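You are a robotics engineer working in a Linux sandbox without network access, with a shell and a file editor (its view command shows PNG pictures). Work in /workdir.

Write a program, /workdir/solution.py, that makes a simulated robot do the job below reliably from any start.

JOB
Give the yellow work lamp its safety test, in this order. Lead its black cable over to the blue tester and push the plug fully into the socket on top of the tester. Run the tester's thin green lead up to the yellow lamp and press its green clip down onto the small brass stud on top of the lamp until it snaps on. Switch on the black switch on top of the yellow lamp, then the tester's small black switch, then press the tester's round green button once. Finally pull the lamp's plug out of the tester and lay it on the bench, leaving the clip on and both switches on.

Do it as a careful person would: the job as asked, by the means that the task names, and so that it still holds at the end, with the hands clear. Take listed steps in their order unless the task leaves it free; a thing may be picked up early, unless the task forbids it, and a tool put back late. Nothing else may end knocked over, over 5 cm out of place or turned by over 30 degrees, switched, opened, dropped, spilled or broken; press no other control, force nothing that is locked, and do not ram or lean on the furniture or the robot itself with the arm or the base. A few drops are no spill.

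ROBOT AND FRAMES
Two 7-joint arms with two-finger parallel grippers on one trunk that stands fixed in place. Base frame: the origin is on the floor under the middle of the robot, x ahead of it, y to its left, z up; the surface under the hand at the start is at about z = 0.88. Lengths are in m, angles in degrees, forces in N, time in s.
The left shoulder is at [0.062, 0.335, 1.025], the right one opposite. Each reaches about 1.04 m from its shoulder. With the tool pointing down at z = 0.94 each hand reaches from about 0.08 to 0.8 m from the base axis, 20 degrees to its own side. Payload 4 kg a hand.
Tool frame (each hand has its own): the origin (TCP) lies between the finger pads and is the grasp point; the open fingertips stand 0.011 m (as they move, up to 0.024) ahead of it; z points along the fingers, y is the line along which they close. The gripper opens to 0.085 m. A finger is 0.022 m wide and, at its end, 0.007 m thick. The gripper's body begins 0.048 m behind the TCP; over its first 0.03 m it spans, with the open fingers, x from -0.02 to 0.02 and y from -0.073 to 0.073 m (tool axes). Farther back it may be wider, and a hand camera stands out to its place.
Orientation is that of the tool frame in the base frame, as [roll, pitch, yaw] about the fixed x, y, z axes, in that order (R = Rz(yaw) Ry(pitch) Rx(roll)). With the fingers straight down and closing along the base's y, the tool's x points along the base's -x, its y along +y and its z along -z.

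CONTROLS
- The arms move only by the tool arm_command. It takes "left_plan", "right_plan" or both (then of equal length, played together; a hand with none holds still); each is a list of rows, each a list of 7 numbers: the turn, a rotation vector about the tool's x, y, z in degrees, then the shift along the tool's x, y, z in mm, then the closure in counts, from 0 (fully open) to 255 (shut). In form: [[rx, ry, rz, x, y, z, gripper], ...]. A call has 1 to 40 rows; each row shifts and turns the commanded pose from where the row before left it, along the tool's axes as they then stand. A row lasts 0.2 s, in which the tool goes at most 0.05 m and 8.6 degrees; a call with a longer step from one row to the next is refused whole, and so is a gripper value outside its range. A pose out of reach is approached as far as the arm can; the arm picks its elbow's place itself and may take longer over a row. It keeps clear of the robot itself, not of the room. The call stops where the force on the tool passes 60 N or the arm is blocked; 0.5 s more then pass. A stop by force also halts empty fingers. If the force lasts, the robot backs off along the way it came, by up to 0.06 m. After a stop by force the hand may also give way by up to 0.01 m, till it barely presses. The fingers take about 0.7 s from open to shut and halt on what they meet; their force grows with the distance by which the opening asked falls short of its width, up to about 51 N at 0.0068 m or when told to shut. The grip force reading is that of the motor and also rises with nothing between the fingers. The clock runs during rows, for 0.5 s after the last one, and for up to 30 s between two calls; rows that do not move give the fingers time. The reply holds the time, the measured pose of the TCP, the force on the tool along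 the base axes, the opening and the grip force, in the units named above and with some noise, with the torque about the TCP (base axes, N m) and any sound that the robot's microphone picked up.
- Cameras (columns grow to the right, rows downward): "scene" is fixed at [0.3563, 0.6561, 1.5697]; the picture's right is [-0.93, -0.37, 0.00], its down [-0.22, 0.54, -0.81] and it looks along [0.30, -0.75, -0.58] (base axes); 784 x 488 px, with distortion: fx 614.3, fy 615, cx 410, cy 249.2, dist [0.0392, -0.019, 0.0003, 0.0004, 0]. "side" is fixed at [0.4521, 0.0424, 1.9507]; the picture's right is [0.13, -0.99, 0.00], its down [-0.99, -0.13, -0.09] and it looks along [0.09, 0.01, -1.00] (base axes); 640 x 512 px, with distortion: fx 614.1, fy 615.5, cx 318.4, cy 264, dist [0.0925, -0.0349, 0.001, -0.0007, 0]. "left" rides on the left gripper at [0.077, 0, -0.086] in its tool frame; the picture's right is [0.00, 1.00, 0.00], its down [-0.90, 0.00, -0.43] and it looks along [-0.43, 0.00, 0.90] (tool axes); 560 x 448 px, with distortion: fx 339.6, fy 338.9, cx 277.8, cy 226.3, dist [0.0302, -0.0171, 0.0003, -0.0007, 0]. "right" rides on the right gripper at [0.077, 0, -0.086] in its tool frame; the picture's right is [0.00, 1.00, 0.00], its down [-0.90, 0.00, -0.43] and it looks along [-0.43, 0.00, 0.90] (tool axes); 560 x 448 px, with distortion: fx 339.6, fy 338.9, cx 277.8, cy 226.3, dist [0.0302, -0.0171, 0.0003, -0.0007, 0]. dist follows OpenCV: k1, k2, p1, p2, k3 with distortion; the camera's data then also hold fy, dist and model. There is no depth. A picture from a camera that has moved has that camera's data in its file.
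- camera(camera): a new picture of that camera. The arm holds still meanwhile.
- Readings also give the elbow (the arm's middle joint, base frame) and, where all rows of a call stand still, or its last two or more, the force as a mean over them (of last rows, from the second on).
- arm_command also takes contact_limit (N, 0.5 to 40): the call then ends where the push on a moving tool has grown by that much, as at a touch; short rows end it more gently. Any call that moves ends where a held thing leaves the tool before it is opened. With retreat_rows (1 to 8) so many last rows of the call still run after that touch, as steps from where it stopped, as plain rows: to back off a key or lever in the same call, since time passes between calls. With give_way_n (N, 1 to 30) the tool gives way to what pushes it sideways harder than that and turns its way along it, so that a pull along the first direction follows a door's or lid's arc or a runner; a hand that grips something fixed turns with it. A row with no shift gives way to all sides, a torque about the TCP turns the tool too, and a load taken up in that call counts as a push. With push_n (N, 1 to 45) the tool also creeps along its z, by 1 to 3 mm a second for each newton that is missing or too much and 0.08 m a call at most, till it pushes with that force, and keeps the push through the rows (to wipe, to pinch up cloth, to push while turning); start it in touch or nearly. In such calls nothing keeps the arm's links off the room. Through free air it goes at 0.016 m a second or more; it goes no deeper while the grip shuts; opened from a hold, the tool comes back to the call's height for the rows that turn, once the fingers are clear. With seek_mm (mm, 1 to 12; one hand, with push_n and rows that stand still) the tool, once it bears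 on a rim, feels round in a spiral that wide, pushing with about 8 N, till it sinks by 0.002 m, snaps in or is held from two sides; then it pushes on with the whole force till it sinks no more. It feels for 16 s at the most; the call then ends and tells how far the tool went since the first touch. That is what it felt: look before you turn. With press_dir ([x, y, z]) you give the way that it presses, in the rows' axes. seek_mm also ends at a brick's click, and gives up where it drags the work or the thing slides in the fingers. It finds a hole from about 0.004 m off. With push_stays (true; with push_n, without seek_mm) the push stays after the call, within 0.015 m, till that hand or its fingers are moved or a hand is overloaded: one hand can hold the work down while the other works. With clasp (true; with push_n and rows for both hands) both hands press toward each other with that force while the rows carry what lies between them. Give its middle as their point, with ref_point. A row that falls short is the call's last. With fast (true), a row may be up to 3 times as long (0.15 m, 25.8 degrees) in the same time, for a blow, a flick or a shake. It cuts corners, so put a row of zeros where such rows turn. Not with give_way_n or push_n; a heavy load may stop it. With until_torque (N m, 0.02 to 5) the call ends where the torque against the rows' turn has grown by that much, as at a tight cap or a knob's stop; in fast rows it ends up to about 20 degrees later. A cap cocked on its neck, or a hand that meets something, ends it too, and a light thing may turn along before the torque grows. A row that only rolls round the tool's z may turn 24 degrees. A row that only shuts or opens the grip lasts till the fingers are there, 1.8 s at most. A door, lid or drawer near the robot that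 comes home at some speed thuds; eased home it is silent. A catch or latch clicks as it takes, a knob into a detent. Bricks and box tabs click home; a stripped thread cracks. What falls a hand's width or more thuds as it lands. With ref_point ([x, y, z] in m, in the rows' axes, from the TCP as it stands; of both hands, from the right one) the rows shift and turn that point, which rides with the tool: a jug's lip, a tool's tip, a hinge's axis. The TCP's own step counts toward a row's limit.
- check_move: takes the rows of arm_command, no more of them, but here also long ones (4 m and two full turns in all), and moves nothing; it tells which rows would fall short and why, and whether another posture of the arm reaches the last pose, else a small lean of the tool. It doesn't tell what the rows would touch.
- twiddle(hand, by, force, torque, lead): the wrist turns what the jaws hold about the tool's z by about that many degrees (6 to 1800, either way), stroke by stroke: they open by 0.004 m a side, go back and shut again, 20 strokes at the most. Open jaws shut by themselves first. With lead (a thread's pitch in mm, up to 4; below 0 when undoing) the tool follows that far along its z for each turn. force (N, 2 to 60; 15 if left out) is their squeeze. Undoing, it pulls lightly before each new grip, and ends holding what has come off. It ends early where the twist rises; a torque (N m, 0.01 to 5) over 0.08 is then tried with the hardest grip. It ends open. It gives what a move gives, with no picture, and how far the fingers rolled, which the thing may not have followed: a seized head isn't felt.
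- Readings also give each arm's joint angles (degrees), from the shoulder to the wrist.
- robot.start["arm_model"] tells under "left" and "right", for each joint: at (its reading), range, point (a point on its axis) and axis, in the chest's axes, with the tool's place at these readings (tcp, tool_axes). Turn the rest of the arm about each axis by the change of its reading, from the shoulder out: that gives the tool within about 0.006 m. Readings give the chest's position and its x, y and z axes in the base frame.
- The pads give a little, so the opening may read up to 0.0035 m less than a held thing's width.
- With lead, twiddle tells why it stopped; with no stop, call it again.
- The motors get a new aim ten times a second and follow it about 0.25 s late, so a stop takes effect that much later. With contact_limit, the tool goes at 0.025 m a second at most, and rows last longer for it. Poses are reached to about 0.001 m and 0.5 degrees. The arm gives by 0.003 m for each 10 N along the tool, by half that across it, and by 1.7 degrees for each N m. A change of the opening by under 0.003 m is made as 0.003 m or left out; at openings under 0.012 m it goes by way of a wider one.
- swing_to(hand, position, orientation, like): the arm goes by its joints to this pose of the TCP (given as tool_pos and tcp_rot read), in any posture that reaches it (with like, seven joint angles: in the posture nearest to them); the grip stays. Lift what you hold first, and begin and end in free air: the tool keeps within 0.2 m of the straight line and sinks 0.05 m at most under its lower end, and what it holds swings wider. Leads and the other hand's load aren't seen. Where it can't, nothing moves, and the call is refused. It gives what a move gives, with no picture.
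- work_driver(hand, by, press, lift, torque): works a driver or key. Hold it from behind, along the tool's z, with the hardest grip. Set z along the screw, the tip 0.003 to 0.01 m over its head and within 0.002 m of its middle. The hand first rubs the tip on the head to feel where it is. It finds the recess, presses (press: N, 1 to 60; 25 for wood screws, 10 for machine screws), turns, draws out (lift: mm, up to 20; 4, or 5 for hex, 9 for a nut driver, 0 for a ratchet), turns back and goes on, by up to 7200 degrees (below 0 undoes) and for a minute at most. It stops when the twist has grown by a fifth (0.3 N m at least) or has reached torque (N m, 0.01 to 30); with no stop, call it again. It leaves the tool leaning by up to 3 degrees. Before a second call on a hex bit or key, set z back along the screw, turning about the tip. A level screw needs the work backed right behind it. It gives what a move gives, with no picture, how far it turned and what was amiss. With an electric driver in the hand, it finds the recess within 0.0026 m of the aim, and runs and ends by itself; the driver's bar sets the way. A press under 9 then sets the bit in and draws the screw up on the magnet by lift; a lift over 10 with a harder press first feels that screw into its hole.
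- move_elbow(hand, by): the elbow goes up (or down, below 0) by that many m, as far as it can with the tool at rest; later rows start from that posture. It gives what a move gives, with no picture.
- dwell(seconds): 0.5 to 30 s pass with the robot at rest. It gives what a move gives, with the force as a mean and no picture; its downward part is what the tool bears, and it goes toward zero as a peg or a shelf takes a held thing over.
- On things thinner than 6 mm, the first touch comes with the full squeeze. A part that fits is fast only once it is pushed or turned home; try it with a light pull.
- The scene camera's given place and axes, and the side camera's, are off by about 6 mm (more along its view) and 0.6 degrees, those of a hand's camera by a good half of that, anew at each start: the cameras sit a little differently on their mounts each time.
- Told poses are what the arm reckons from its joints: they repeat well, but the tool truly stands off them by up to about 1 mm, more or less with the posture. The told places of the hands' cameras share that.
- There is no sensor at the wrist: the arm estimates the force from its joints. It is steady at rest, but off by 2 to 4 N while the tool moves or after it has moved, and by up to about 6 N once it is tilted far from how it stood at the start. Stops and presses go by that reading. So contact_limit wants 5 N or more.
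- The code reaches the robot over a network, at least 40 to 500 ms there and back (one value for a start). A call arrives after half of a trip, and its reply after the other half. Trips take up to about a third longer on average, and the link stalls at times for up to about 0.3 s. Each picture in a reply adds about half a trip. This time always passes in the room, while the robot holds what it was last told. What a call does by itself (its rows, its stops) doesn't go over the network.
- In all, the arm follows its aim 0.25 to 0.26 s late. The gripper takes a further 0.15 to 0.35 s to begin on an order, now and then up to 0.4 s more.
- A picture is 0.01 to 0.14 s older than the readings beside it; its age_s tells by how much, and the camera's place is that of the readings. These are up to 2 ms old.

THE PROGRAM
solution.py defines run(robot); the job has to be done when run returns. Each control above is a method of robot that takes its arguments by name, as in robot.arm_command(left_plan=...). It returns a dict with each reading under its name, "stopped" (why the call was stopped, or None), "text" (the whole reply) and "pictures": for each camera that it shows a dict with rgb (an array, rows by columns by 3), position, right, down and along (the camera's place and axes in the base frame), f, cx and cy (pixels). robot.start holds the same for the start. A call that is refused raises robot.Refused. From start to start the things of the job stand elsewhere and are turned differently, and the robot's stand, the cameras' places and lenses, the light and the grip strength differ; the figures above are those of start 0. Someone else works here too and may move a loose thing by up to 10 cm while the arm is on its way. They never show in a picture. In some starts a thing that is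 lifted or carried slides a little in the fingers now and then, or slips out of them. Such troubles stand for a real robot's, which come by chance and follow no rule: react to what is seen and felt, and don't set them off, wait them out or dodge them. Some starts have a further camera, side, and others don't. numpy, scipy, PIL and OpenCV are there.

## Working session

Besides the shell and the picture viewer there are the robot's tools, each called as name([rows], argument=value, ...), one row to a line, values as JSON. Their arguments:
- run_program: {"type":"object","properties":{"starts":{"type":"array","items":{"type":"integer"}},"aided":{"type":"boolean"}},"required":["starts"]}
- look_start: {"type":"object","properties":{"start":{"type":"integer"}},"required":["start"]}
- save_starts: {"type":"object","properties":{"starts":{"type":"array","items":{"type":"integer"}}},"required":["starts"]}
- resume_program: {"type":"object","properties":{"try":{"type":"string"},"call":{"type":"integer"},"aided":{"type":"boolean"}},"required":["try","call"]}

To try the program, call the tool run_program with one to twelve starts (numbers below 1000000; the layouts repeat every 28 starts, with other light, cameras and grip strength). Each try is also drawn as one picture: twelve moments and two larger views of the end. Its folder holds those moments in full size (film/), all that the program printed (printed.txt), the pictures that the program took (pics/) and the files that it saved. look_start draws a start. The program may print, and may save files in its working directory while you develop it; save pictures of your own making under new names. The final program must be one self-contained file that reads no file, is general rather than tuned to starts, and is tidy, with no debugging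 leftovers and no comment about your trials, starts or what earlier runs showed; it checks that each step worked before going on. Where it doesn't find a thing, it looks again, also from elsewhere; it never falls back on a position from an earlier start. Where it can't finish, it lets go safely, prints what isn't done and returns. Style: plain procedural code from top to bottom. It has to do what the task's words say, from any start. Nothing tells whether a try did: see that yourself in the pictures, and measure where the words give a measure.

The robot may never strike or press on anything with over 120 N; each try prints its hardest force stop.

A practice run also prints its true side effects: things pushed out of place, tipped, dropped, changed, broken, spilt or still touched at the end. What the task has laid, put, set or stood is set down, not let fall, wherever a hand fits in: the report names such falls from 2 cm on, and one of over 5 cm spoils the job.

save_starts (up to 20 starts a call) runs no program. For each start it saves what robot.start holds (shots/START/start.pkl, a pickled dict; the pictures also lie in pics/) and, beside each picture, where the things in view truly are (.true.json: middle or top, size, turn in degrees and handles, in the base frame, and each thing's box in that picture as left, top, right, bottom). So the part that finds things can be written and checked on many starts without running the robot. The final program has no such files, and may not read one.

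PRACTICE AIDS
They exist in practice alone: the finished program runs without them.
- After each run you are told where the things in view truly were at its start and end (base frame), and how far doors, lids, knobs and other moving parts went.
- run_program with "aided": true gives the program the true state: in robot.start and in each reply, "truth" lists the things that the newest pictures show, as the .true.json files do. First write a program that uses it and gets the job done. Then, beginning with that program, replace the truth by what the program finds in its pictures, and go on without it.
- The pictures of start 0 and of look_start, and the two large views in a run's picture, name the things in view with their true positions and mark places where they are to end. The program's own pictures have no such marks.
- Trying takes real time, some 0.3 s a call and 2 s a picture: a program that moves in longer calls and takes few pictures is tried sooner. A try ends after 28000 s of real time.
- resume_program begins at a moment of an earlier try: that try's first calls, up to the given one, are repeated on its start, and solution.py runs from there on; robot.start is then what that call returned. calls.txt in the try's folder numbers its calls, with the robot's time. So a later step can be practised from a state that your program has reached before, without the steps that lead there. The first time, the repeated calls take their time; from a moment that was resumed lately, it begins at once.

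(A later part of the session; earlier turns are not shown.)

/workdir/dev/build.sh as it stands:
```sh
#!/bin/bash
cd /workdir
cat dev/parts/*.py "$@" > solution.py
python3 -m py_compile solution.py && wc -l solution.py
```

```bash
cd /workdir; cat dev/parts/80_steps.py
```

```text
# ---------------------------------------------------------------- the steps of the test

def push_plug_home(hand):
    """Pushes the held plug down into the socket, feeling for the holes if its pins stand on the face."""
    listen()
    move(hand, shifted(aim(hand), -(above_home(held_pose(hand)) + 0.002) * UP), pace=0.002, contact_limit=8)
    if above_home(held_pose(hand)) > 0.0135:
        press(hand, 15, seek_mm=6)
    press(hand, 25)
    if above_home(held_pose(hand)) > 0.0135 and not heard("snap"):
        return False
    press_till_snap(hand, (45,))
    known["plug"] = held_pose(hand)
    let_go(hand, known["grip width"] + 0.016)
    return True


def bring_in_low(hand, goal):
    """Brings the plug low over the socket from the lamp's side, so that the socket wipes the cable from under it."""
    side, load = known["tester"][:3, 1], load_of("plug", known["hold"])
    for aside, above in ((0.11, 0.012), (0.09, 0.025), (0.06, 0.035)):
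        beside = shifted(goal, aside * side + above * UP)
        if awkwardness(hand, (beside @ inverse(known["hold"]))[None], opening(hand), load)[0] < 20:
            break
    if carry(hand, "plug", beside):
        check_hold(hand, "plug", [take_picture(hand)])
        way = [shifted(goal, away * side + 0.026 * UP) @ inverse(known["hold"]) for away in (0.7 * aside, 0)]
        clear = np.isfinite(trace(hand, [way], opening(hand), load_of("plug", known["hold"]))[0])
        if clear and move(hand, *way, pace=0.01, contact_limit=15):
            return holds(hand)
    return holds(hand) and carry(hand, "plug", shifted(goal, 0.042 * UP))


def insert_plug(hand):
    """Takes the held plug to the socket, lines it up with the help of the other hand's camera and pushes it in."""
    goal = best_goal(hand, "plug", socket_goals() + stopovers("plug", socket_goals())) if known["firm"] else None
    if lift(hand):
        lead_round_lamp(hand, socket_goals()[0][0])
    if goal is None or on_bench(goal) or not holds(hand) or not bring_in_low(hand, goal):
        return False
    for aside in (0.0, 0.0, 0.004, -0.004):
        check_hold_from_aside(hand, "plug")
        above = shifted(goal, 0.024 * UP + aside * np.cross(measured(hand)[:3, 1], UP))
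        if not (settle_at(hand, above @ inverse(known["hold"])) and holds(hand)):
            return False
        if push_plug_home(hand):
            return True
        move(hand, shifted(aim(hand), 0.03 * UP), pace=0.01)
    return False


def look_at_plug():
    """Checks on the plug in the socket with both hands' cameras, from where they are, or else looks for it."""
    views = [take_picture(hand) for hand in HANDS]
    measure_winding(views)
    if heard("snap") and socket_is_filled(views):
        return True
    pose, share = fit(views, SHAPES["plug"], known["plug"], (0.003, 0.003, 0.006, 4, 4, 4), (16, 10, 6, 3, 2))
    if share < 0.3:
        return socket_is_filled(views) or find_loose("plug")
    known["plug"] = pose
    return True


def hover_over(top, leave_out):
    """Brings shut fingertips over a point; gives the hand and the pose in which they touch it."""
    poses = np.array([backed(tool_pose(top, heading, tilt), tip_reach(0))
                      for heading in range(-90, 91, 15) for tilt in (0, 10, 20)])
    choices = []
    for hand in HANDS:
        costs = awkwardness(hand, poses, 0.0, None, leave_out + ("other arm",))
        costs += distance_between(poses, aim(hand)) + turn_between(poses, aim(hand)) / 200
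        costs += angle_between(poses[:, :3, 2], -UP) / 20 + (angle_between(poses[:, :3, 0], (1, 0, 0)) / 90) ** 2
        choices += [(cost, hand, pose) for cost, pose in zip(costs, poses) if np.isfinite(cost)]
    for _, hand, pose in sorted(choices, key=lambda choice: choice[0])[:4]:
        park(other_hand(hand))
        want_fingers(hand, 0)
        if travel(hand, shifted(pose, 0.05 * UP)):
            return hand, pose
    return None, None


def press_on_plug():
    """Presses a plug that stands in the socket down with the fingertips."""
    hand, touch = hover_over(placed(known["plug"], PLUG_HALF * UP), ("plug", "socket"))
    if hand:
        move(hand, shifted(touch, 0.01 * UP), pace=0.015)
        move(hand, shifted(touch, -0.02 * UP), pace=0.003, contact_limit=10)
        press_till_snap(hand, (25, 45))
        move(hand, shifted(aim(hand), 0.07 * UP), pace=0.02)


def stand_plug_in_socket():
    for _ in range(12):
        if not find_loose("plug"):
            return False
        if plug_in_socket():
            return True
        hand = take_hold("plug", socket_goals())
        if hand and not insert_plug(hand):
            put_away(hand, "plug", socket_goals())
        elif hand and look_at_plug() and plug_in_socket():
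            return True
    return False


def plug_in():
    """The plug is home once it snaps in. Where hard presses bring no snap, it is taken out for a new try."""
    for tries_left in (2, 1, 0):
        if not stand_plug_in_socket():
            return False
        for _ in range(2):
            if plug_in_socket() and not heard("snap"):
                press_on_plug()
                look_at_plug()
        if plug_in_socket() and (heard("snap") or not tries_left and above_home(known["plug"]) < 0.001):
            known["plug"] = seated(known["plug"])
            return True
        if plug_in_socket() and tries_left:
            unplug(socket_goals())
    return False


def stud_goals():
    """The clip's poses on the stud; its lead had better leave toward the tester and clear of the switch."""
    home = placed(known["lamp"], CLIP_HOME)
    to_tester, to_switch = bearing(placed(known["tester"], LEAD_START) - home), bearing(-known["lamp"][:3, 0])
    leads = np.arange(0, 360, 20)
    costs = (wrapped(leads - to_tester) / 100) ** 2 + 2 * (np.abs(wrapped(leads - to_switch)) < 50)
    return [(frame(turn(UP, lead + 90), home), cost) for lead, cost in zip(leads, costs)]


def snap_clip(hand):
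    """Takes the held clip to the stud and presses till it snaps."""
    for again in (False, True):
        suits = holds(hand) and known["firm"] and best_goal(hand, "clip", stud_goals()) is not None
        view = suits and check_lamp(hand, load_of("clip", known["hold"]))
        goal = carry_over(hand, "clip", stud_goals()) if view else None
        if goal is None:
            return False
        if again or known["taken from"][2, 2] < 0.5 or not check_hold(hand, "clip", [take_picture(hand)]):
            check_hold_from_aside(hand, "clip")
        if not settle_at(hand, shifted(goal, 0.008 * UP) @ inverse(known["hold"])):
            return False
        listen()
        move(hand, shifted(aim(hand), -0.02 * UP), pace=0.002, contact_limit=6)
        touches = holds(hand) and abs(held_pose(hand)[2, 3] - goal[2, 3]) < 0.011
        if touches and not press_till_snap(hand, (18, 30)):
            press(hand, 20, seek_mm=4)
            press_till_snap(hand, (45,))
        if heard("snap"):
            known["clip"] = goal
            let_go(hand, BARREL + 0.016)
            return True
        move(hand, shifted(aim(hand), 0.03 * UP), pace=0.01)
        park(other_hand(hand))
    return False


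def clip_is_on(view):
    pose, share = fit([view], SHAPES["clip"], known["clip"], (0.002, 0.002, 0.002, 2, 2, 20), (12, 8, 5, 3, 2))
    return share > 0.3 and distance_between(pose, known["clip"]) < 0.008


def clip_on():
    hand = nearer_hand(known["lamp"][:3, 3])
    park(other_hand(hand))
    check_lamp(hand)
    for _ in range(8):
        if not find_loose("clip"):
            return False
        if heard("snap") and np.linalg.norm(known["clip"][:3, 3] - placed(known["lamp"], CLIP_HOME)) < 0.006:
            known["clip is on"] = True
            return True
        hand = take_hold("clip", stud_goals())
        if hand is None:
            continue
        gripped_at = aim(hand)
        if not (lift(hand) and snap_clip(hand)):
            known["tried"].append((hand, gripped_at))
            put_away(hand, "clip", stud_goals())
        elif clip_is_on(take_picture(hand)):
            known["clip is on"] = True
            return True
    return False


def pivot_of(name):
    """The frame at a switch's pivot: the lever turns about x, and toward y for on."""
    if name == "lamp":
        return known["lamp"] @ frame(position=LAMP_PIVOT)
    return known["tester"] @ frame(turn(UP, -90), TESTER_PIVOT)


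def switch_strokes(name):
    """Ways to grip a lever and turn it over that keep off the case under it, as tool poses, and a cost for each."""
    corners = [(x, y, tip_reach(0.02), 0.0015) for x in (-0.011, 0.011) for y in (-0.019, 0.019)]
    balls, case = np.vstack([corners, hand_balls(0.022)]), boxes_of(CASES[name])
    strokes, costs = [], []
    ways = itertools.product(range(0, 360, 15), range(-90, 91, 6), (-15, -5), (0, -0.005, 0.005))
    for around, lean, end, aside in ways:
        leans = pivot_of(name) @ np.array([frame(turn((1, 0, 0), angle)) for angle in np.linspace(30, end, 4)])
        grip = grip_pose((0, 0, 0), around, lean, 0.007, 0.01) @ frame(position=(aside, 0, 0))
        cost = abs(math.sin(math.radians(2 * around))) / 2 + (end + 15) / 5 + 200 * abs(aside)
        for height in np.arange(0.012, 0.0211, 0.001):
            stroke = leans @ shifted(grip, height * UP)
            stroke = np.array([backed(stroke[0], 0.035), *stroke, backed(stroke[-1], 0.02)])
            centres = balls[:, :3] @ stroke[:, :3, :3].transpose(0, 2, 1) + stroke[:, None, :3, 3]
            if (room_at(centres, case) > balls[:, 3]).all():
                strokes.append(stroke)
                costs.append(cost + 100 * height)
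                break
    return inverse(pivot_of(name)) @ np.array(strokes), np.array(costs)


def turn_lever(hand, name, stroke):
    """Grips the lever and turns it about its pivot, which neither pushes nor tips what it sits on."""
    want_fingers(hand, 0.022)
    if not travel(hand, pivot_of(name) @ stroke[0]):
        return False
    if name == "lamp":
        pose, share = fit([take_picture(hand)], SHAPES["lamp"], known["lamp"], (0.002, 0.002, 0.0002, 0.1, 0.1, 1))
        if share < 0.3:
            return False
        place_lamp(pose, [])
    poses = pivot_of(name) @ stroke
    if not np.isfinite(trace(hand, [poses[1:]], 0.022, None, (f"{name} switch", CASES[name]))[0]):
        return False
    listen()
    turned = False
    if move(hand, poses[1], pace=0.005, contact_limit=8):
        set_fingers(hand, 0)
        turned = 0.005 < opening(hand) < 0.02 and move(hand, *poses[2:5], pace=0.015)
        set_fingers(hand, 0.022)
    forget_strain(hand)
    move(hand, backed(aim(hand), 0.02), pace=0.015)
    return switch_is_on(take_picture(hand), pivot_of(name), turned and heard("click"))


def push_lever(limit):
    """Pushes the lever of the bolted-down tester over with shut fingertips, along with any cable in front of it."""
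    pivot = pivot_of("tester")
    hand, low = hover_over(placed(pivot, (0, -0.042, 0.011)), ("tester", "tester switch"))
    if hand is None:
        return False
    move(hand, low, pace=0.005, contact_limit=10)
    listen()
    move(hand, shifted(aim(hand), 0.032 * pivot[:3, 1]), pace=0.004, contact_limit=limit)
    clicked = heard("click")
    move(hand, shifted(aim(hand), -0.015 * pivot[:3, 1]), shifted(low, 0.05 * UP), pace=0.015)
    return switch_is_on(take_picture(hand), pivot, clicked)


def look_at_switch(name):
    """A picture of a switch from above, or None."""
    hand = nearer_hand(pivot_of(name)[:3, 3])
    park(other_hand(hand))
    if name == "lamp":
        return check_lamp(hand)
    return look_at(hand, pivot_of(name)[:3, 3], 0.24, from_above, unseen=("tester switch",))


def switch_on(name):
    strokes, stroke_costs = switch_strokes(name)
    tried = {hand: np.zeros(len(strokes)) for hand in HANDS}
    for attempt in range(5):
        poses = pivot_of(name) @ strokes
        costs = {}
        for hand in HANDS:
            cost = awkwardness(hand, poses.reshape(-1, 4, 4), 0.022, None, (f"{name} switch", CASES[name], "other arm"))
            costs[hand] = cost.reshape(len(poses), -1).mean(axis=1) + stroke_costs + tried[hand]
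            costs[hand] += distance_between(poses[:, 0], aim(hand)) + turn_between(poses[:, 0], aim(hand)) / 200
        hand = min(HANDS, key=lambda hand: costs[hand].min())
        best = np.argmin(costs[hand])
        if not np.isfinite(costs[hand][best]):
            return False
        park(other_hand(hand))
        if turn_lever(hand, name, strokes[best]) or name == "tester" and push_lever(20 + 5 * attempt):
            return True
        view = look_at_switch(name)
        if view and switch_is_on(view, pivot_of(name)):
            return True
        alike = turn_between(strokes[:, 1], strokes[best, 1]) < 25
        tried[hand] += 2 * alike
        tried[other_hand(hand)] += alike
    return False


def display(hand):
    """What the tester's display shows, as a unit vector of grey values."""
    view, steps = take_picture(hand), np.linspace(-1, 1, 60)
    points = placed(known["tester"], DISPLAY + grid(0.016 * steps, 0.045 * steps, 0.0))
    grey = sample(cv2.GaussianBlur(view["rgb"][..., 1], (0, 0), 1.5), project(view, points)).ravel()
    return unit(grey - grey.mean())


def run_test():
    """Presses the button once and waits till the display changes again, at the test's end."""
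    hand, touch = hover_over(placed(known["tester"], BUTTON), ("button", "tester"))
    if hand is None:
        return False
    ready = display(hand)
    for limit in (12, 25, 40):
        listen()
        move(hand, shifted(touch, 0.01 * UP), pace=0.015)
        move(hand, shifted(touch, -0.02 * UP), pace=0.003, contact_limit=limit)
        move(hand, shifted(touch, 0.05 * UP), pace=0.02)
        running = display(hand)
        if heard("click") or running @ ready < 0.8:
            for _ in range(6):
                call("dwell", seconds=2)
                if display(hand) @ running < 0.8:
                    break
            return True
    return False


def pull_plug(hand):
    """Pulls the gripped plug straight up; tells whether it came out and is still held."""
    start = aim(hand)
    if move(hand, shifted(start, 0.024 * UP), pace=0.003):
        move(hand, shifted(start, 0.055 * UP), pace=0.008)
    forget_strain(hand)
    return holds(hand) and above_home(held_pose(hand)) > 0.03


def unplug(onward=()):
    """Takes the plug out of the socket and to the bench, handy for any onward goals, and sees that it stays there."""
    known["cable"] = np.zeros((0, 3))
    for _ in range(6):
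        in_socket = plug_in_socket()
        hand = take_hold("plug", [])
        if hand and (pull_plug(hand) if in_socket else lift(hand)):
            check_hold(hand, "plug", [take_picture(hand)])
            lay_down(hand, "plug", onward)
        elif hand:
            known["tried"].append((hand, aim(hand)))
            known["plug"] = held_pose(hand) if holds(hand) else known["taken from"]
            let_go(hand, known["grip width"] + SPARE)
        if not find_loose("plug"):
            return False
        if on_bench(known["plug"]):
            return True
    return False
```

```bash
cd /workdir; dev/build.sh; cp solution.py dev/solution_050_clean.py; rm -rf dev/parts_050; cp -r dev/parts dev/parts_050; grep -n -i "truth\|open(\|pickle\|imwrite" solution.py | head; md5sum solution.py
```

```text
2135 solution.py
ffa55f2e522ed0485b97d9b9c5d1579c  solution.py
```

run_program(starts=[426,434,438,445,432,439,440,436,420,430,443,447], aided=false)

```text
start 426: the program ran to its end; ended at 278 s after 134 calls; force stops 0; side effects: none; picture: runs/050_start426/film.png
truly, at the start (base frame, m): yellow task lamp plug middle [0.901, 0.158, 0.901], turned -162.0 degrees; test outlet on top of the appliance tester middle [0.65, -0.195, 0.958], turned 90.0 degrees; yellow task lamp middle [0.494, 0.356, 0.967], turned -163.0 degrees; yellow task lamp switch middle [0.493, 0.361, 1.06], turned to -0.0 degrees (shut 0.0, open 60.0); appliance tester power switch middle [0.615, -0.035, 0.95], turned to -0.0 degrees (shut 0.0, open 60.0); appliance tester test button middle [0.62, -0.09, 0.944], slid to -0.0 (shut 0.0, open 0.004); voltage pen switch middle [0.467, -0.333, 0.908], turned to -0.0 degrees (shut 0.0, open 60.0); voltage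 pen middle [0.457, -0.385, 0.891], turned 170.0 degrees; heat gun dial middle [0.555, -0.6, 1.095], turned to 0.0 degrees (shut 0.0, open 120.0); earth test lead middle [0.509, -0.034, 0.883]; electrician bench second drawer middle [0.576, -0.312, 0.762], slid to 0.0 (shut 0.0, open 0.34); white flex offcut middle [0.432, 0.025, 0.883]
truly, at the end (base frame, m): yellow task lamp plug middle [0.852, -0.085, 0.901], turned 150.0 degrees; test outlet on top of the appliance tester middle [0.65, -0.195, 0.958], turned 90.0 degrees; yellow task lamp middle [0.494, 0.357, 0.967], turned -163.0 degrees; yellow task lamp switch middle [0.495, 0.352, 1.06], turned to 60.0 degrees (shut 0.0, open 60.0); appliance tester power switch middle [0.625, -0.035, 0.95], turned to 60.0 degrees (shut 0.0, open 60.0); appliance tester test button middle [0.62, -0.09, 0.944], slid to -0.0 (shut 0.0, open 0.004); green earth clip middle [0.456, 0.345, 1.071], turned -30.0 degrees; heat gun dial middle [0.555, -0.6, 1.095], turned to 0.0 degrees (shut 0.0, open 120.0); red task lamp switch middle [0.695, 0.43, 1.06], turned to -0.0 degrees (shut 0.0, open 60.0); voltage pen switch middle [0.467, -0.333, 0.908], turned to -0.0 degrees (shut 0.0, open 60.0); voltage pen middle [0.457, -0.385, 0.891], turned 170.0 degrees; red task lamp middle [0.7, 0.43, 0.967], turned -90.0 degrees; earth test lead middle [0.426, 0.153, 0.897]; ceiling rose middle [0.81, 0.41, 1.467], turned -89.0 degrees; ceiling rose middle [0.81, 0.31, 1.467], turned -89.0 degrees
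truly, parts that move: yellow task lamp switch turns from 0 (shut) to 60 (open) degrees: -0 at the start, -0 to 60 on the way, 60 at the end; appliance tester power switch turns from 0 (shut) to 60 (open) degrees: -0 at the start, -0 to 60 on the way, 60 at the end; appliance tester test button slides from 0 (shut) to 4 (open) mm: -0 at the start, -0 to 3.5 on the way, -0 at the end; voltage pen switch turns from 0 (shut) to 60 (open) degrees: -0 at the start, -0 to -0 on the way, -0 at the end; heat gun dial turns from 0 (shut) to 120 (open) degrees: 0 at the start, 0 to 0 on the way, 0 at the end; electrician bench second drawer slides from 0 (shut) to 340 (open) mm: 0 at the start, 0 to 0 on the way, 0 at the end; red task lamp switch turns from 0 (shut) to 60 (open) degrees: -0 at the start, -0 to -0 on the way, -0 at the end; electrician bench first drawer slides from 0 (shut) to 340 (open) mm: 0 at the start, 0 to 0 on the way, 0 at the end
Done: find the tester and the lamp
Done: plug the lamp into the tester
Done: snap the clip onto the stud
Done: switch the lamp on
Done: switch the tester on
Done: press the test button
Done: unplug the lamp and lay the plug on the bench
Done: see that the clip and both switches are still on

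start 434: the program ran to its end; ended at 277 s after 147 calls; force stops 0; side effects: none; picture: runs/050_start434/film.png
truly, at the start (base frame, m): yellow task lamp plug middle [0.794, -0.053, 0.902], turned 81.0 degrees; test outlet on top of the appliance tester middle [0.65, -0.245, 0.958], turned 90.0 degrees; yellow task lamp middle [0.696, 0.152, 0.967], turned 108.0 degrees; yellow task lamp switch middle [0.701, 0.154, 1.06], turned to -0.0 degrees (shut 0.0, open 60.0); appliance tester power switch middle [0.615, -0.085, 0.95], turned to -0.0 degrees (shut 0.0, open 60.0); appliance tester test button middle [0.62, -0.14, 0.944], slid to -0.0 (shut 0.0, open 0.004); voltage pen switch middle [0.467, -0.383, 0.908], turned to -0.0 degrees (shut 0.0, open 60.0); voltage pen middle [0.457, -0.435, 0.891], turned 170.0 degrees; earth test lead middle [0.509, -0.084, 0.883]; white flex offcut middle [0.432, -0.025, 0.883]; electrician bench second drawer middle [0.576, -0.362, 0.762], slid to 0.0 (shut 0.0, open 0.34)
truly, at the end (base frame, m): yellow task lamp plug middle [0.854, -0.134, 0.902], turned 105.0 degrees; test outlet on top of the appliance tester middle [0.65, -0.245, 0.958], turned 90.0 degrees; yellow task lamp middle [0.697, 0.154, 0.967], turned 120.0 degrees; yellow task lamp switch middle [0.692, 0.151, 1.06], turned to 60.0 degrees (shut 0.0, open 60.0); appliance tester power switch middle [0.625, -0.085, 0.95], turned to 60.0 degrees (shut 0.0, open 60.0); appliance tester test button middle [0.62, -0.14, 0.944], slid to -0.0 (shut 0.0, open 0.004); red task lamp switch middle [0.695, 0.38, 1.06], turned to -0.0 degrees (shut 0.0, open 60.0); voltage pen switch middle [0.467, -0.383, 0.908], turned to -0.0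 degrees (shut 0.0, open 60.0); green earth clip middle [0.677, 0.189, 1.071], turned -38.0 degrees; voltage pen middle [0.457, -0.435, 0.891], turned 170.0 degrees; red task lamp middle [0.7, 0.38, 0.967], turned -90.0 degrees; cross screwdriver middle [0.803, -0.3, 1.465], turned -92.0 degrees; box of cable clips middle [0.797, -0.492, 1.472], turned -92.0 degrees
truly, parts that move: yellow task lamp switch turns from 0 (shut) to 60 (open) degrees: -0 at the start, -0 to 60 on the way, 60 at the end; appliance tester power switch turns from 0 (shut) to 60 (open) degrees: -0 at the start, -0 to 60 on the way, 60 at the end; appliance tester test button slides from 0 (shut) to 4 (open) mm: -0 at the start, -0 to 3.4 on the way, -0 at the end; voltage pen switch turns from 0 (shut) to 60 (open) degrees: -0 at the start, -0 to -0 on the way, -0 at the end; electrician bench second drawer slides from 0 (shut) to 340 (open) mm: 0 at the start, 0 to 0 on the way, 0 at the end; red task lamp switch turns from 0 (shut) to 60 (open) degrees: -0 at the start, -0 to -0 on the way, -0 at the end; electrician bench first drawer slides from 0 (shut) to 340 (open) mm: 0 at the start, 0 to 0 on the way, 0 at the end
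Done: find the tester and the lamp
Done: plug the lamp into the tester
Done: snap the clip onto the stud
Done: switch the lamp on
Done: switch the tester on
Done: press the test button
Done: unplug the lamp and lay the plug on the bench
Done: see that the clip and both switches are still on

start 438: the program ran to its end; ended at 362 s after 180 calls; force stops 0; side effects: none; picture: runs/050_start438/film.png
truly, at the start (base frame, m): yellow task lamp plug middle [0.904, -0.046, 0.902], turned 156.0 degrees; test outlet on top of the appliance tester middle [0.65, -0.195, 0.958], turned 90.0 degrees; yellow task lamp middle [0.55, 0.278, 0.967], turned 0.0 degrees; yellow task lamp switch middle [0.55, 0.273, 1.06], turned to -0.0 degrees (shut 0.0, open 60.0); appliance tester power switch middle [0.615, -0.035, 0.95], turned to -0.0 degrees (shut 0.0, open 60.0); appliance tester test button middle [0.62, -0.09, 0.944], slid to -0.0 (shut 0.0, open 0.004); voltage pen switch middle [0.467, -0.333, 0.908], turned to -0.0 degrees (shut 0.0, open 60.0); voltage pen middle [0.457, -0.385, 0.891], turned 170.0 degrees; earth test lead middle [0.509, -0.034, 0.883]; electrician bench second drawer middle [0.576, -0.312, 0.762], slid to 0.0 (shut 0.0, open 0.34); white flex offcut middle [0.432, 0.025, 0.883]
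truly, at the end (base frame, m): yellow task lamp plug middle [0.851, -0.086, 0.903], turned 118.0 degrees; test outlet on top of the appliance tester middle [0.65, -0.195, 0.958], turned 90.0 degrees; yellow task lamp middle [0.55, 0.277, 0.967], turned 0.0 degrees; yellow task lamp switch middle [0.55, 0.282, 1.06], turned to 60.0 degrees (shut 0.0, open 60.0); appliance tester power switch middle [0.625, -0.035, 0.95], turned to 60.0 degrees (shut 0.0, open 60.0); appliance tester test button middle [0.62, -0.09, 0.944], slid to -0.0 (shut 0.0, open 0.004); green earth clip middle [0.59, 0.277, 1.071], turned -27.0 degrees; heat gun dial middle [0.555, -0.6, 1.095], turned to 0.0 degrees (shut 0.0, open 120.0); red task lamp switch middle [0.695, 0.43, 1.06], turned to -0.0 degrees (shut 0.0, open 60.0); voltage pen switch middle [0.467, -0.333, 0.908], turned to -0.0 degrees (shut 0.0, open 60.0); voltage pen middle [0.457, -0.385, 0.891], turned 170.0 degrees; red task lamp middle [0.7, 0.43, 0.967], turned -90.0 degrees; earth test lead middle [0.467, 0.143, 0.91]; box of cable clips middle [0.797, -0.442, 1.472], turned -92.0 degrees; cross screwdriver middle [0.803, -0.25, 1.465], turned -92.0 degrees
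truly, parts that move: yellow task lamp switch turns from 0 (shut) to 60 (open) degrees: -0 at the start, -0 to 60 on the way, 60 at the end; appliance tester power switch turns from 0 (shut) to 60 (open) degrees: -0 at the start, -0 to 60 on the way, 60 at the end; appliance tester test button slides from 0 (shut) to 4 (open) mm: -0 at the start, -0 to 3.3 on the way, -0 at the end; voltage pen switch turns from 0 (shut) to 60 (open) degrees: -0 at the start, -0 to -0 on the way, -0 at the end; electrician bench second drawer slides from 0 (shut) to 340 (open) mm: 0 at the start, 0 to 0 on the way, 0 at the end; red task lamp switch turns from 0 (shut) to 60 (open) degrees: -0 at the start, -0 to -0 on the way, -0 at the end; electrician bench first drawer slides from 0 (shut) to 340 (open) mm: 0 at the start, 0 to 0 on the way, 0 at the end; heat gun dial turns from 0 (shut) to 120 (open) degrees: 0 at the start, 0 to 0 on the way, 0 at the end
Done: find the tester and the lamp
Done: plug the lamp into the tester
Done: snap the clip onto the stud
Done: switch the lamp on
Done: switch the tester on
Done: press the test button
Done: unplug the lamp and lay the plug on the bench
Done: see that the clip and both switches are still on

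start 445: the program ran to its end; ended at 284 s after 142 calls; force stops 0; side effects: none; picture: runs/050_start445/film.png
truly, at the start (base frame, m): yellow task lamp plug middle [0.9, -0.088, 0.902], turned -109.0 degrees; test outlet on top of the appliance tester middle [0.65, -0.245, 0.958], turned 90.0 degrees; yellow task lamp middle [0.526, 0.259, 0.967], turned 91.0 degrees; yellow task lamp switch middle [0.531, 0.259, 1.06], turned to -0.0 degrees (shut 0.0, open 60.0); appliance tester power switch middle [0.615, -0.085, 0.95], turned to -0.0 degrees (shut 0.0, open 60.0); appliance tester test button middle [0.62, -0.14, 0.944], slid to -0.0 (shut 0.0, open 0.004); voltage pen switch middle [0.467, -0.383, 0.908], turned to -0.0 degrees (shut 0.0, open 60.0); voltage pen middle [0.457, -0.435, 0.891], turned 170.0 degrees; red task lamp switch middle [0.695, 0.38, 1.06], turned to -0.0 degrees (shut 0.0, open 60.0); heat gun dial middle [0.555, -0.65, 1.095], turned to 0.0 degrees (shut 0.0, open 120.0); red task lamp middle [0.7, 0.38, 0.967], turned -90.0 degrees; earth test lead middle [0.509, -0.084, 0.883]; white flex offcut middle [0.432, -0.025, 0.883]; green earth clip middle [0.57, 0.07, 0.897], turned -90.0 degrees; yellow task lamp lead middle [0.647, 0.146, 0.894]; electrician bench second drawer middle [0.576, -0.362, 0.762], slid to 0.0 (shut 0.0, open 0.34)
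truly, at the end (base frame, m): yellow task lamp plug middle [0.789, -0.141, 0.899], turned -70.0 degrees; test outlet on top of the appliance tester middle [0.65, -0.245, 0.958], turned 90.0 degrees; yellow task lamp middle [0.526, 0.259, 0.967], turned 91.0 degrees; yellow task lamp switch middle [0.521, 0.259, 1.06], turned to 60.0 degrees (shut 0.0, open 60.0); appliance tester power switch middle [0.625, -0.085, 0.95], turned to 60.0 degrees (shut 0.0, open 60.0); appliance tester test button middle [0.62, -0.14, 0.944], slid to -0.0 (shut 0.0, open 0.004); green earth clip middle [0.526, 0.299, 1.071], turned -50.0 degrees; red task lamp switch middle [0.695, 0.38, 1.06], turned to -0.0 degrees (shut 0.0, open 60.0); heat gun dial middle [0.555, -0.65, 1.095], turned to 0.0 degrees (shut 0.0, open 120.0); voltage pen switch middle [0.467, -0.383, 0.908], turned to -0.0 degrees (shut 0.0, open 60.0); voltage pen middle [0.457, -0.435, 0.891], turned 170.0 degrees; red task lamp middle [0.7, 0.38, 0.967], turned -90.0 degrees; ceiling rose middle [0.81, 0.36, 1.467], turned -89.0 degrees; ceiling rose middle [0.81, 0.26, 1.467], turned -89.0 degrees
truly, parts that move: yellow task lamp switch turns from 0 (shut) to 60 (open) degrees: -0 at the start, -0 to 60 on the way, 60 at the end; appliance tester power switch turns from 0 (shut) to 60 (open) degrees: -0 at the start, -0 to 60 on the way, 60 at the end; appliance tester test button slides from 0 (shut) to 4 (open) mm: -0 at the start, -0 to 3.5 on the way, -0 at the end; voltage pen switch turns from 0 (shut) to 60 (open) degrees: -0 at the start, -0 to -0 on the way, -0 at the end; red task lamp switch turns from 0 (shut) to 60 (open) degrees: -0 at the start, -0 to -0 on the way, -0 at the end; heat gun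 dial turns from 0 (shut) to 120 (open) degrees: 0 at the start, 0 to 0 on the way, 0 at the end; electrician bench second drawer slides from 0 (shut) to 340 (open) mm: 0 at the start, 0 to 0 on the way, 0 at the end; electrician bench first drawer slides from 0 (shut) to 340 (open) mm: 0 at the start, 0 to 0 on the way, 0 at the end
Done: find the tester and the lamp
Done: plug the lamp into the tester
Done: snap the clip onto the stud
Done: switch the lamp on
Done: switch the tester on
Done: press the test button
Done: unplug the lamp and lay the plug on the bench
Done: see that the clip and both switches are still on

start 432: the program ran to its end; ended at 504 s after 236 calls; force stops 0; side effects: none; picture: runs/050_start432/film.png
truly, at the start (base frame, m): yellow task lamp plug middle [0.788, 0.187, 0.902], turned 7.0 degrees; test outlet on top of the appliance tester middle [0.55, -0.145, 0.958], turned 90.0 degrees; yellow task lamp middle [0.628, 0.284, 0.967], turned 110.0 degrees; yellow task lamp switch middle [0.632, 0.286, 1.06], turned to -0.0 degrees (shut 0.0, open 60.0); appliance tester power switch middle [0.515, 0.015, 0.95], turned to -0.0 degrees (shut 0.0, open 60.0); appliance tester test button middle [0.52, -0.04, 0.944], slid to -0.0 (shut 0.0, open 0.004); voltage pen switch middle [0.367, -0.283, 0.908], turned to -0.0 degrees (shut 0.0, open 60.0); voltage pen middle [0.357, -0.335, 0.891], turned 170.0 degrees; heat gun lead middle [0.712, -0.478, 1.041]; electrician bench second drawer middle [0.476, -0.262, 0.762], slid to 0.0 (shut 0.0, open 0.34); green earth clip middle [0.47, 0.17, 0.897], turned -90.0 degrees; white flex offcut middle [0.332, 0.075, 0.883]; earth test lead middle [0.409, 0.016, 0.883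]; ceiling rose middle [0.71, 0.26, 1.467], turned -88.0 degrees; hank of earth sleeving middle [0.717, 0.125, 1.461], turned -90.0 degrees
truly, at the end (base frame, m): yellow task lamp plug middle [0.836, -0.051, 0.914], turned 79.0 degrees; test outlet on top of the appliance tester middle [0.55, -0.145, 0.958], turned 90.0 degrees; yellow task lamp middle [0.629, 0.282, 0.967], turned 110.0 degrees; yellow task lamp switch middle [0.624, 0.28, 1.06], turned to 60.0 degrees (shut 0.0, open 60.0); appliance tester power switch middle [0.525, 0.015, 0.95], turned to 60.0 degrees (shut 0.0, open 60.0); appliance tester test button middle [0.52, -0.04, 0.944], slid to -0.0 (shut 0.0, open 0.004); heat gun dial middle [0.455, -0.55, 1.095], turned to 0.0 degrees (shut 0.0, open 120.0); green earth clip middle [0.615, 0.32, 1.071], turned -25.0 degrees; red task lamp switch middle [0.595, 0.48, 1.06], turned to -0.0 degrees (shut 0.0, open 60.0); box of cable clips middle [0.697, -0.392, 1.472], turned -92.0 degrees; ceiling rose middle [0.71, 0.26, 1.467], turned -88.0 degrees; box of cable clips middle [0.697, -0.485, 1.472], turned -89.0 degrees; red task lamp middle [0.6, 0.48, 0.967], turned -90.0 degrees; voltage pen switch middle [0.367, -0.283, 0.908], turned to -0.0 degrees (shut 0.0, open 60.0); cross screwdriver middle [0.703, -0.2, 1.465], turned -92.0 degrees; voltage pen middle [0.357, -0.335, 0.891], turned 170.0 degrees
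truly, parts that move: yellow task lamp switch turns from 0 (shut) to 60 (open) degrees: -0 at the start, -0 to 60 on the way, 60 at the end; appliance tester power switch turns from 0 (shut) to 60 (open) degrees: -0 at the start, -0 to 60 on the way, 60 at the end; appliance tester test button slides from 0 (shut) to 4 (open) mm: -0 at the start, -0 to 3.6 on the way, -0 at the end; voltage pen switch turns from 0 (shut) to 60 (open) degrees: -0 at the start, -0 to -0 on the way, -0 at the end; electrician bench second drawer slides from 0 (shut) to 340 (open) mm: 0 at the start, 0 to 0 on the way, 0 at the end; red task lamp switch turns from 0 (shut) to 60 (open) degrees: -0 at the start, -0 to -0 on the way, -0 at the end; electrician bench first drawer slides from 0 (shut) to 340 (open) mm: 0 at the start, 0 to 0 on the way, 0 at the end; heat gun dial turns from 0 (shut) to 120 (open) degrees: 0 at the start, 0 to 0 on the way, 0 at the end
Done: find the tester and the lamp
Done: plug the lamp into the tester
Done: snap the clip onto the stud
Done: switch the lamp on
Done: switch the tester on
Done: press the test button
Done: unplug the lamp and lay the plug on the bench
Done: see that the clip and both switches are still on

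start 439: the program ran to its end; ended at 647 s after 265 calls; force stops 0; side effects: none; picture: runs/050_start439/film.png
truly, at the start (base frame, m): yellow task lamp plug middle [0.792, 0.241, 0.902], turned 73.0 degrees; test outlet on top of the appliance tester middle [0.55, -0.195, 0.958], turned 90.0 degrees; yellow task lamp middle [0.746, 0.103, 0.967], turned -162.0 degrees; yellow task lamp switch middle [0.744, 0.108, 1.06], turned to -0.0 degrees (shut 0.0, open 60.0); appliance tester power switch middle [0.515, -0.035, 0.95], turned to -0.0 degrees (shut 0.0, open 60.0); appliance tester test button middle [0.52, -0.09, 0.944], slid to -0.0 (shut 0.0, open 0.004); voltage pen switch middle [0.367, -0.333, 0.908], turned to -0.0 degrees (shut 0.0, open 60.0); voltage pen middle [0.357, -0.385, 0.891], turned 170.0 degrees; heat gun dial middle [0.455, -0.6, 1.095], turned to 0.0 degrees (shut 0.0, open 120.0); electrician bench second drawer middle [0.476, -0.312, 0.762], slid to 0.0 (shut 0.0, open 0.34); earth test lead middle [0.409, -0.034, 0.883]; red task lamp switch middle [0.595, 0.43, 1.06], turned to -0.0 degrees (shut 0.0, open 60.0); heat gun lead middle [0.712, -0.528, 1.041]; white flex offcut middle [0.332, 0.025, 0.883]
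truly, at the end (base frame, m): yellow task lamp plug middle [0.675, -0.036, 0.897], turned 144.0 degrees; test outlet on top of the appliance tester middle [0.55, -0.195, 0.958], turned 90.0 degrees; yellow task lamp middle [0.746, 0.103, 0.967], turned -162.0 degrees; yellow task lamp switch middle [0.747, 0.098, 1.06], turned to 60.0 degrees (shut 0.0, open 60.0); appliance tester power switch middle [0.525, -0.035, 0.95], turned to 60.0 degrees (shut 0.0, open 60.0); appliance tester test button middle [0.52, -0.09, 0.944], slid to -0.0 (shut 0.0, open 0.004); red task lamp switch middle [0.595, 0.43, 1.06], turned to -0.0 degrees (shut 0.0, open 60.0); heat gun dial middle [0.455, -0.6, 1.095], turned to 0.0 degrees (shut 0.0, open 120.0); ceiling rose middle [0.71, 0.31, 1.467], turned -89.0 degrees; ceiling rose middle [0.71, 0.41, 1.467], turned -89.0 degrees; box of cable clips middle [0.697, -0.442, 1.472], turned -92.0 degrees; red task lamp middle [0.6, 0.43, 0.967], turned -90.0 degrees; cross screwdriver middle [0.703, -0.25, 1.465], turned -92.0 degrees; voltage pen switch middle [0.367, -0.333, 0.908], turned to -0.0 degrees (shut 0.0, open 60.0); ceiling rose middle [0.71, 0.21, 1.467], turned -88.0 degrees; voltage pen middle [0.357, -0.385, 0.891], turned 170.0 degrees
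truly, parts that move: yellow task lamp switch turns from 0 (shut) to 60 (open) degrees: -0 at the start, -0 to 60 on the way, 60 at the end; appliance tester power switch turns from 0 (shut) to 60 (open) degrees: -0 at the start, -0 to 60 on the way, 60 at the end; appliance tester test button slides from 0 (shut) to 4 (open) mm: -0 at the start, -0 to 3.4 on the way, -0 at the end; voltage pen switch turns from 0 (shut) to 60 (open) degrees: -0 at the start, -0 to -0 on the way, -0 at the end; heat gun dial turns from 0 (shut) to 120 (open) degrees: 0 at the start, 0 to 0 on the way, 0 at the end; electrician bench second drawer slides from 0 (shut) to 340 (open) mm: 0 at the start, 0 to 0 on the way, 0 at the end; red task lamp switch turns from 0 (shut) to 60 (open) degrees: -0 at the start, -0 to -0 on the way, -0 at the end; electrician bench first drawer slides from 0 (shut) to 340 (open) mm: 0 at the start, 0 to 0 on the way, 0 at the end
Done: find the tester and the lamp
Done: plug the lamp into the tester
Done: snap the clip onto the stud
Done: switch the lamp on
Done: switch the tester on
Done: press the test button
Done: unplug the lamp and lay the plug on the bench
Done: see that the clip and both switches are still on

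start 440: the program ran to its end; ended at 489 s after 213 calls; force stops 0; side effects: none; picture: runs/050_start440/film.png
truly, at the start (base frame, m): yellow task lamp plug middle [0.742, 0.139, 0.898], turned -145.0 degrees; test outlet on top of the appliance tester middle [0.55, -0.245, 0.958], turned 90.0 degrees; yellow task lamp middle [0.765, 0.007, 0.967], turned -55.0 degrees; yellow task lamp switch middle [0.761, 0.004, 1.06], turned to -0.0 degrees (shut 0.0, open 60.0); appliance tester power switch middle [0.515, -0.085, 0.95], turned to -0.0 degrees (shut 0.0, open 60.0); appliance tester test button middle [0.52, -0.14, 0.944], slid to -0.0 (shut 0.0, open 0.004); red task lamp switch middle [0.595, 0.38, 1.06], turned to -0.0 degrees (shut 0.0, open 60.0); red task lamp middle [0.6, 0.38, 0.967], turned -90.0 degrees; green earth clip middle [0.47, 0.07, 0.897], turned -90.0 degrees; earth test lead middle [0.409, -0.084, 0.883]; electrician bench first drawer middle [0.476, 0.16, 0.762], slid to 0.0 (shut 0.0, open 0.34); voltage pen switch middle [0.367, -0.382, 0.908], turned to -0.0 degrees (shut 0.0, open 60.0); white flex offcut middle [0.332, -0.025, 0.883]; yellow task lamp lead middle [0.695, 0.136, 0.92]; cross screwdriver middle [0.703, -0.3, 1.465], turned -92.0 degrees; red task lamp lead middle [0.747, 0.319, 0.899]
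truly, at the end (base frame, m): yellow task lamp plug middle [0.686, -0.011, 0.904], turned -44.0 degrees; test outlet on top of the appliance tester middle [0.55, -0.245, 0.958], turned 90.0 degrees; yellow task lamp middle [0.764, 0.009, 0.967], turned -58.0 degrees; yellow task lamp switch middle [0.768, 0.011, 1.06], turned to 60.0 degrees (shut 0.0, open 60.0); appliance tester power switch middle [0.525, -0.085, 0.95], turned to 60.0 degrees (shut 0.0, open 60.0); appliance tester test button middle [0.52, -0.14, 0.944], slid to -0.0 (shut 0.0, open 0.004); red task lamp switch middle [0.595, 0.38, 1.06], turned to -0.0 degrees (shut 0.0, open 60.0); heat gun dial middle [0.456, -0.65, 1.095], turned to 0.0 degrees (shut 0.0, open 120.0); ceiling rose middle [0.71, 0.36, 1.467], turned -89.0 degrees; cross screwdriver middle [0.703, -0.3, 1.465], turned -92.0 degrees; red task lamp middle [0.6, 0.38, 0.967], turned -90.0 degrees; ceiling rose middle [0.71, 0.26, 1.467], turned -89.0 degrees; voltage pen switch middle [0.367, -0.382, 0.908], turned to -0.0 degrees (shut 0.0, open 60.0); voltage pen middle [0.358, -0.435, 0.891], turned 170.0 degrees; ceiling rose middle [0.71, 0.16, 1.467], turned -88.0 degrees; flat screwdriver middle [0.77, -0.3, 1.465], turned -92.0 degrees
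truly, parts that move: yellow task lamp switch turns from 0 (shut) to 60 (open) degrees: -0 at the start, -0 to 60 on the way, 60 at the end; appliance tester power switch turns from 0 (shut) to 60 (open) degrees: -0 at the start, -0 to 60 on the way, 60 at the end; appliance tester test button slides from 0 (shut) to 4 (open) mm: -0 at the start, -0 to 3 on the way, -0 at the end; red task lamp switch turns from 0 (shut) to 60 (open) degrees: -0 at the start, -0 to -0 on the way, -0 at the end; electrician bench first drawer slides from 0 (shut) to 340 (open) mm: 0 at the start, 0 to 0 on the way, 0 at the end; voltage pen switch turns from 0 (shut) to 60 (open) degrees: -0 at the start, -0 to -0 on the way, -0 at the end; heat gun dial turns from 0 (shut) to 120 (open) degrees: 0 at the start, 0 to 0 on the way, 0 at the end; electrician bench second drawer slides from 0 (shut) to 340 (open) mm: 0 at the start, 0 to 0 on the way, 0 at the end
Done: find the tester and the lamp
Done: plug the lamp into the tester
Done: snap the clip onto the stud
Done: switch the lamp on
Done: switch the tester on
Done: press the test button
Done: unplug the lamp and lay the plug on the bench
Done: see that the clip and both switches are still on

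start 436: the program ran to its end; ended at 446 s after 223 calls; force stops 0; side effects: none; picture: runs/050_start436/film.png
truly, at the start (base frame, m): yellow task lamp plug middle [0.748, 0.105, 0.902], turned 11.0 degrees; test outlet on top of the appliance tester middle [0.65, -0.195, 0.958], turned 90.0 degrees; yellow task lamp middle [0.867, 0.073, 0.967], turned 110.0 degrees; yellow task lamp switch middle [0.872, 0.075, 1.06], turned to -0.0 degrees (shut 0.0, open 60.0); appliance tester power switch middle [0.615, -0.035, 0.95], turned to -0.0 degrees (shut 0.0, open 60.0); appliance tester test button middle [0.62, -0.09, 0.944], slid to -0.0 (shut 0.0, open 0.004); voltage pen switch middle [0.467, -0.333, 0.908], turned to -0.0 degrees (shut 0.0, open 60.0); voltage pen middle [0.457, -0.385, 0.891], turned 170.0 degrees; heat gun dial middle [0.555, -0.6, 1.095], turned to 0.0 degrees (shut 0.0, open 120.0); red task lamp switch middle [0.695, 0.43, 1.06], turned to -0.0 degrees (shut 0.0, open 60.0); green earth clip middle [0.57, 0.12, 0.897], turned -90.0 degrees; red task lamp middle [0.7, 0.43, 0.967], turned -90.0 degrees; white flex offcut middle [0.432, 0.025, 0.883]; earth test lead middle [0.509, -0.034, 0.883]; electrician bench second drawer middle [0.576, -0.312, 0.762], slid to 0.0 (shut 0.0, open 0.34); electrician bench first drawer middle [0.576, 0.209, 0.762], slid to 0.0 (shut 0.0, open 0.34)
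truly, at the end (base frame, m): yellow task lamp plug middle [0.706, 0.087, 0.901], turned 33.0 degrees; test outlet on top of the appliance tester middle [0.65, -0.195, 0.958], turned 90.0 degrees; yellow task lamp middle [0.867, 0.076, 0.967], turned 123.0 degrees; yellow task lamp switch middle [0.863, 0.073, 1.06], turned to 60.0 degrees (shut 0.0, open 60.0); appliance tester power switch middle [0.625, -0.035, 0.95], turned to 60.0 degrees (shut 0.0, open 60.0); appliance tester test button middle [0.62, -0.09, 0.944], slid to -0.0 (shut 0.0, open 0.004); heat gun dial middle [0.555, -0.6, 1.095], turned to 0.0 degrees (shut 0.0, open 120.0); red task lamp switch middle [0.695, 0.43, 1.06], turned to -0.0 degrees (shut 0.0, open 60.0); voltage pen switch middle [0.467, -0.333, 0.908], turned to -0.0 degrees (shut 0.0, open 60.0); voltage pen middle [0.457, -0.385, 0.891], turned 170.0 degrees; red task lamp middle [0.7, 0.43, 0.967], turned -90.0 degrees; ceiling rose middle [0.81, 0.31, 1.467], turned -89.0 degrees; cross screwdriver middle [0.803, -0.25, 1.465], turned -92.0 degrees
truly, parts that move: yellow task lamp switch turns from 0 (shut) to 60 (open) degrees: -0 at the start, -0 to 60 on the way, 60 at the end; appliance tester power switch turns from 0 (shut) to 60 (open) degrees: -0 at the start, -0 to 60 on the way, 60 at the end; appliance tester test button slides from 0 (shut) to 4 (open) mm: -0 at the start, -0 to 3.5 on the way, -0 at the end; voltage pen switch turns from 0 (shut) to 60 (open) degrees: -0 at the start, -0 to -0 on the way, -0 at the end; heat gun dial turns from 0 (shut) to 120 (open) degrees: 0 at the start, 0 to 0 on the way, 0 at the end; red task lamp switch turns from 0 (shut) to 60 (open) degrees: -0 at the start, -0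 to -0 on the way, -0 at the end; electrician bench second drawer slides from 0 (shut) to 340 (open) mm: 0 at the start, 0 to 0 on the way, 0 at the end; electrician bench first drawer slides from 0 (shut) to 340 (open) mm: 0 at the start, 0 to 0 on the way, 0 at the end
Done: find the tester and the lamp
Done: plug the lamp into the tester
Done: snap the clip onto the stud
Done: switch the lamp on
Done: switch the tester on
Done: press the test button
Done: unplug the lamp and lay the plug on the bench
Done: see that the clip and both switches are still on

start 420: the program ran to its end; ended at 275 s after 134 calls; force stops 0; side effects: none; picture: runs/050_start420/film.png
truly, at the start (base frame, m): yellow task lamp plug middle [0.871, 0.069, 0.902], turned 174.0 degrees; test outlet on top of the appliance tester middle [0.6, -0.195, 0.958], turned 90.0 degrees; yellow task lamp middle [0.613, 0.248, 0.967], turned 11.0 degrees; yellow task lamp switch middle [0.614, 0.243, 1.06], turned to -0.0 degrees (shut 0.0, open 60.0); appliance tester power switch middle [0.565, -0.035, 0.95], turned to -0.0 degrees (shut 0.0, open 60.0); appliance tester test button middle [0.57, -0.09, 0.944], slid to -0.0 (shut 0.0, open 0.004); voltage pen switch middle [0.417, -0.333, 0.908], turned to -0.0 degrees (shut 0.0, open 60.0); voltage pen middle [0.407, -0.385, 0.891], turned 170.0 degrees; earth test lead middle [0.459, -0.034, 0.883]; electrician bench second drawer middle [0.526, -0.312, 0.762], slid to 0.0 (shut 0.0, open 0.34); white flex offcut middle [0.382, 0.025, 0.883]; green earth clip middle [0.52, 0.12, 0.897], turned -90.0 degrees; heat gun lead middle [0.762, -0.528, 1.041]
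truly, at the end (base frame, m): yellow task lamp plug middle [0.75, -0.028, 0.902], turned 124.0 degrees; test outlet on top of the appliance tester middle [0.6, -0.195, 0.958], turned 90.0 degrees; yellow task lamp middle [0.613, 0.248, 0.967], turned 11.0 degrees; yellow task lamp switch middle [0.612, 0.253, 1.06], turned to 60.0 degrees (shut 0.0, open 60.0); appliance tester power switch middle [0.575, -0.035, 0.95], turned to 60.0 degrees (shut 0.0, open 60.0); appliance tester test button middle [0.57, -0.09, 0.944], slid to -0.0 (shut 0.0, open 0.004); heat gun dial middle [0.505, -0.6, 1.095], turned to 0.0 degrees (shut 0.0, open 120.0); red task lamp switch middle [0.645, 0.43, 1.06], turned to -0.0 degrees (shut 0.0, open 60.0); green earth clip middle [0.653, 0.256, 1.071], turned -11.0 degrees; voltage pen switch middle [0.417, -0.333, 0.908], turned to -0.0 degrees (shut 0.0, open 60.0); voltage pen middle [0.407, -0.385, 0.891], turned 170.0 degrees; red task lamp middle [0.65, 0.43, 0.967], turned -90.0 degrees; box of cable clips middle [0.747, -0.442, 1.472], turned -92.0 degrees; cross screwdriver middle [0.753, -0.25, 1.465], turned -92.0 degrees; ceiling rose middle [0.76, 0.21, 1.467], turned -88.0 degrees; box of cable clips middle [0.747, -0.535, 1.472], turned -89.0 degrees
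truly, parts that move: yellow task lamp switch turns from 0 (shut) to 60 (open) degrees: -0 at the start, -0 to 60 on the way, 60 at the end; appliance tester power switch turns from 0 (shut) to 60 (open) degrees: -0 at the start, -0 to 60 on the way, 60 at the end; appliance tester test button slides from 0 (shut) to 4 (open) mm: -0 at the start, -0 to 3.4 on the way, -0 at the end; voltage pen switch turns from 0 (shut) to 60 (open) degrees: -0 at the start, -0 to -0 on the way, -0 at the end; electrician bench second drawer slides from 0 (shut) to 340 (open) mm: 0 at the start, 0 to 0 on the way, 0 at the end; red task lamp switch turns from 0 (shut) to 60 (open) degrees: -0 at the start, -0 to -0 on the way, -0 at the end; electrician bench first drawer slides from 0 (shut) to 340 (open) mm: 0 at the start, 0 to 0 on the way, 0 at the end; heat gun dial turns from 0 (shut) to 120 (open) degrees: 0 at the start, 0 to 0 on the way, 0 at the end
Done: find the tester and the lamp
Done: plug the lamp into the tester
Done: snap the clip onto the stud
Done: switch the lamp on
Done: switch the tester on
Done: press the test button
Done: unplug the lamp and lay the plug on the bench
Done: see that the clip and both switches are still on

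start 430: the program ran to its end; ended at 274 s after 138 calls; force stops 0; side effects: none; picture: runs/050_start430/film.png
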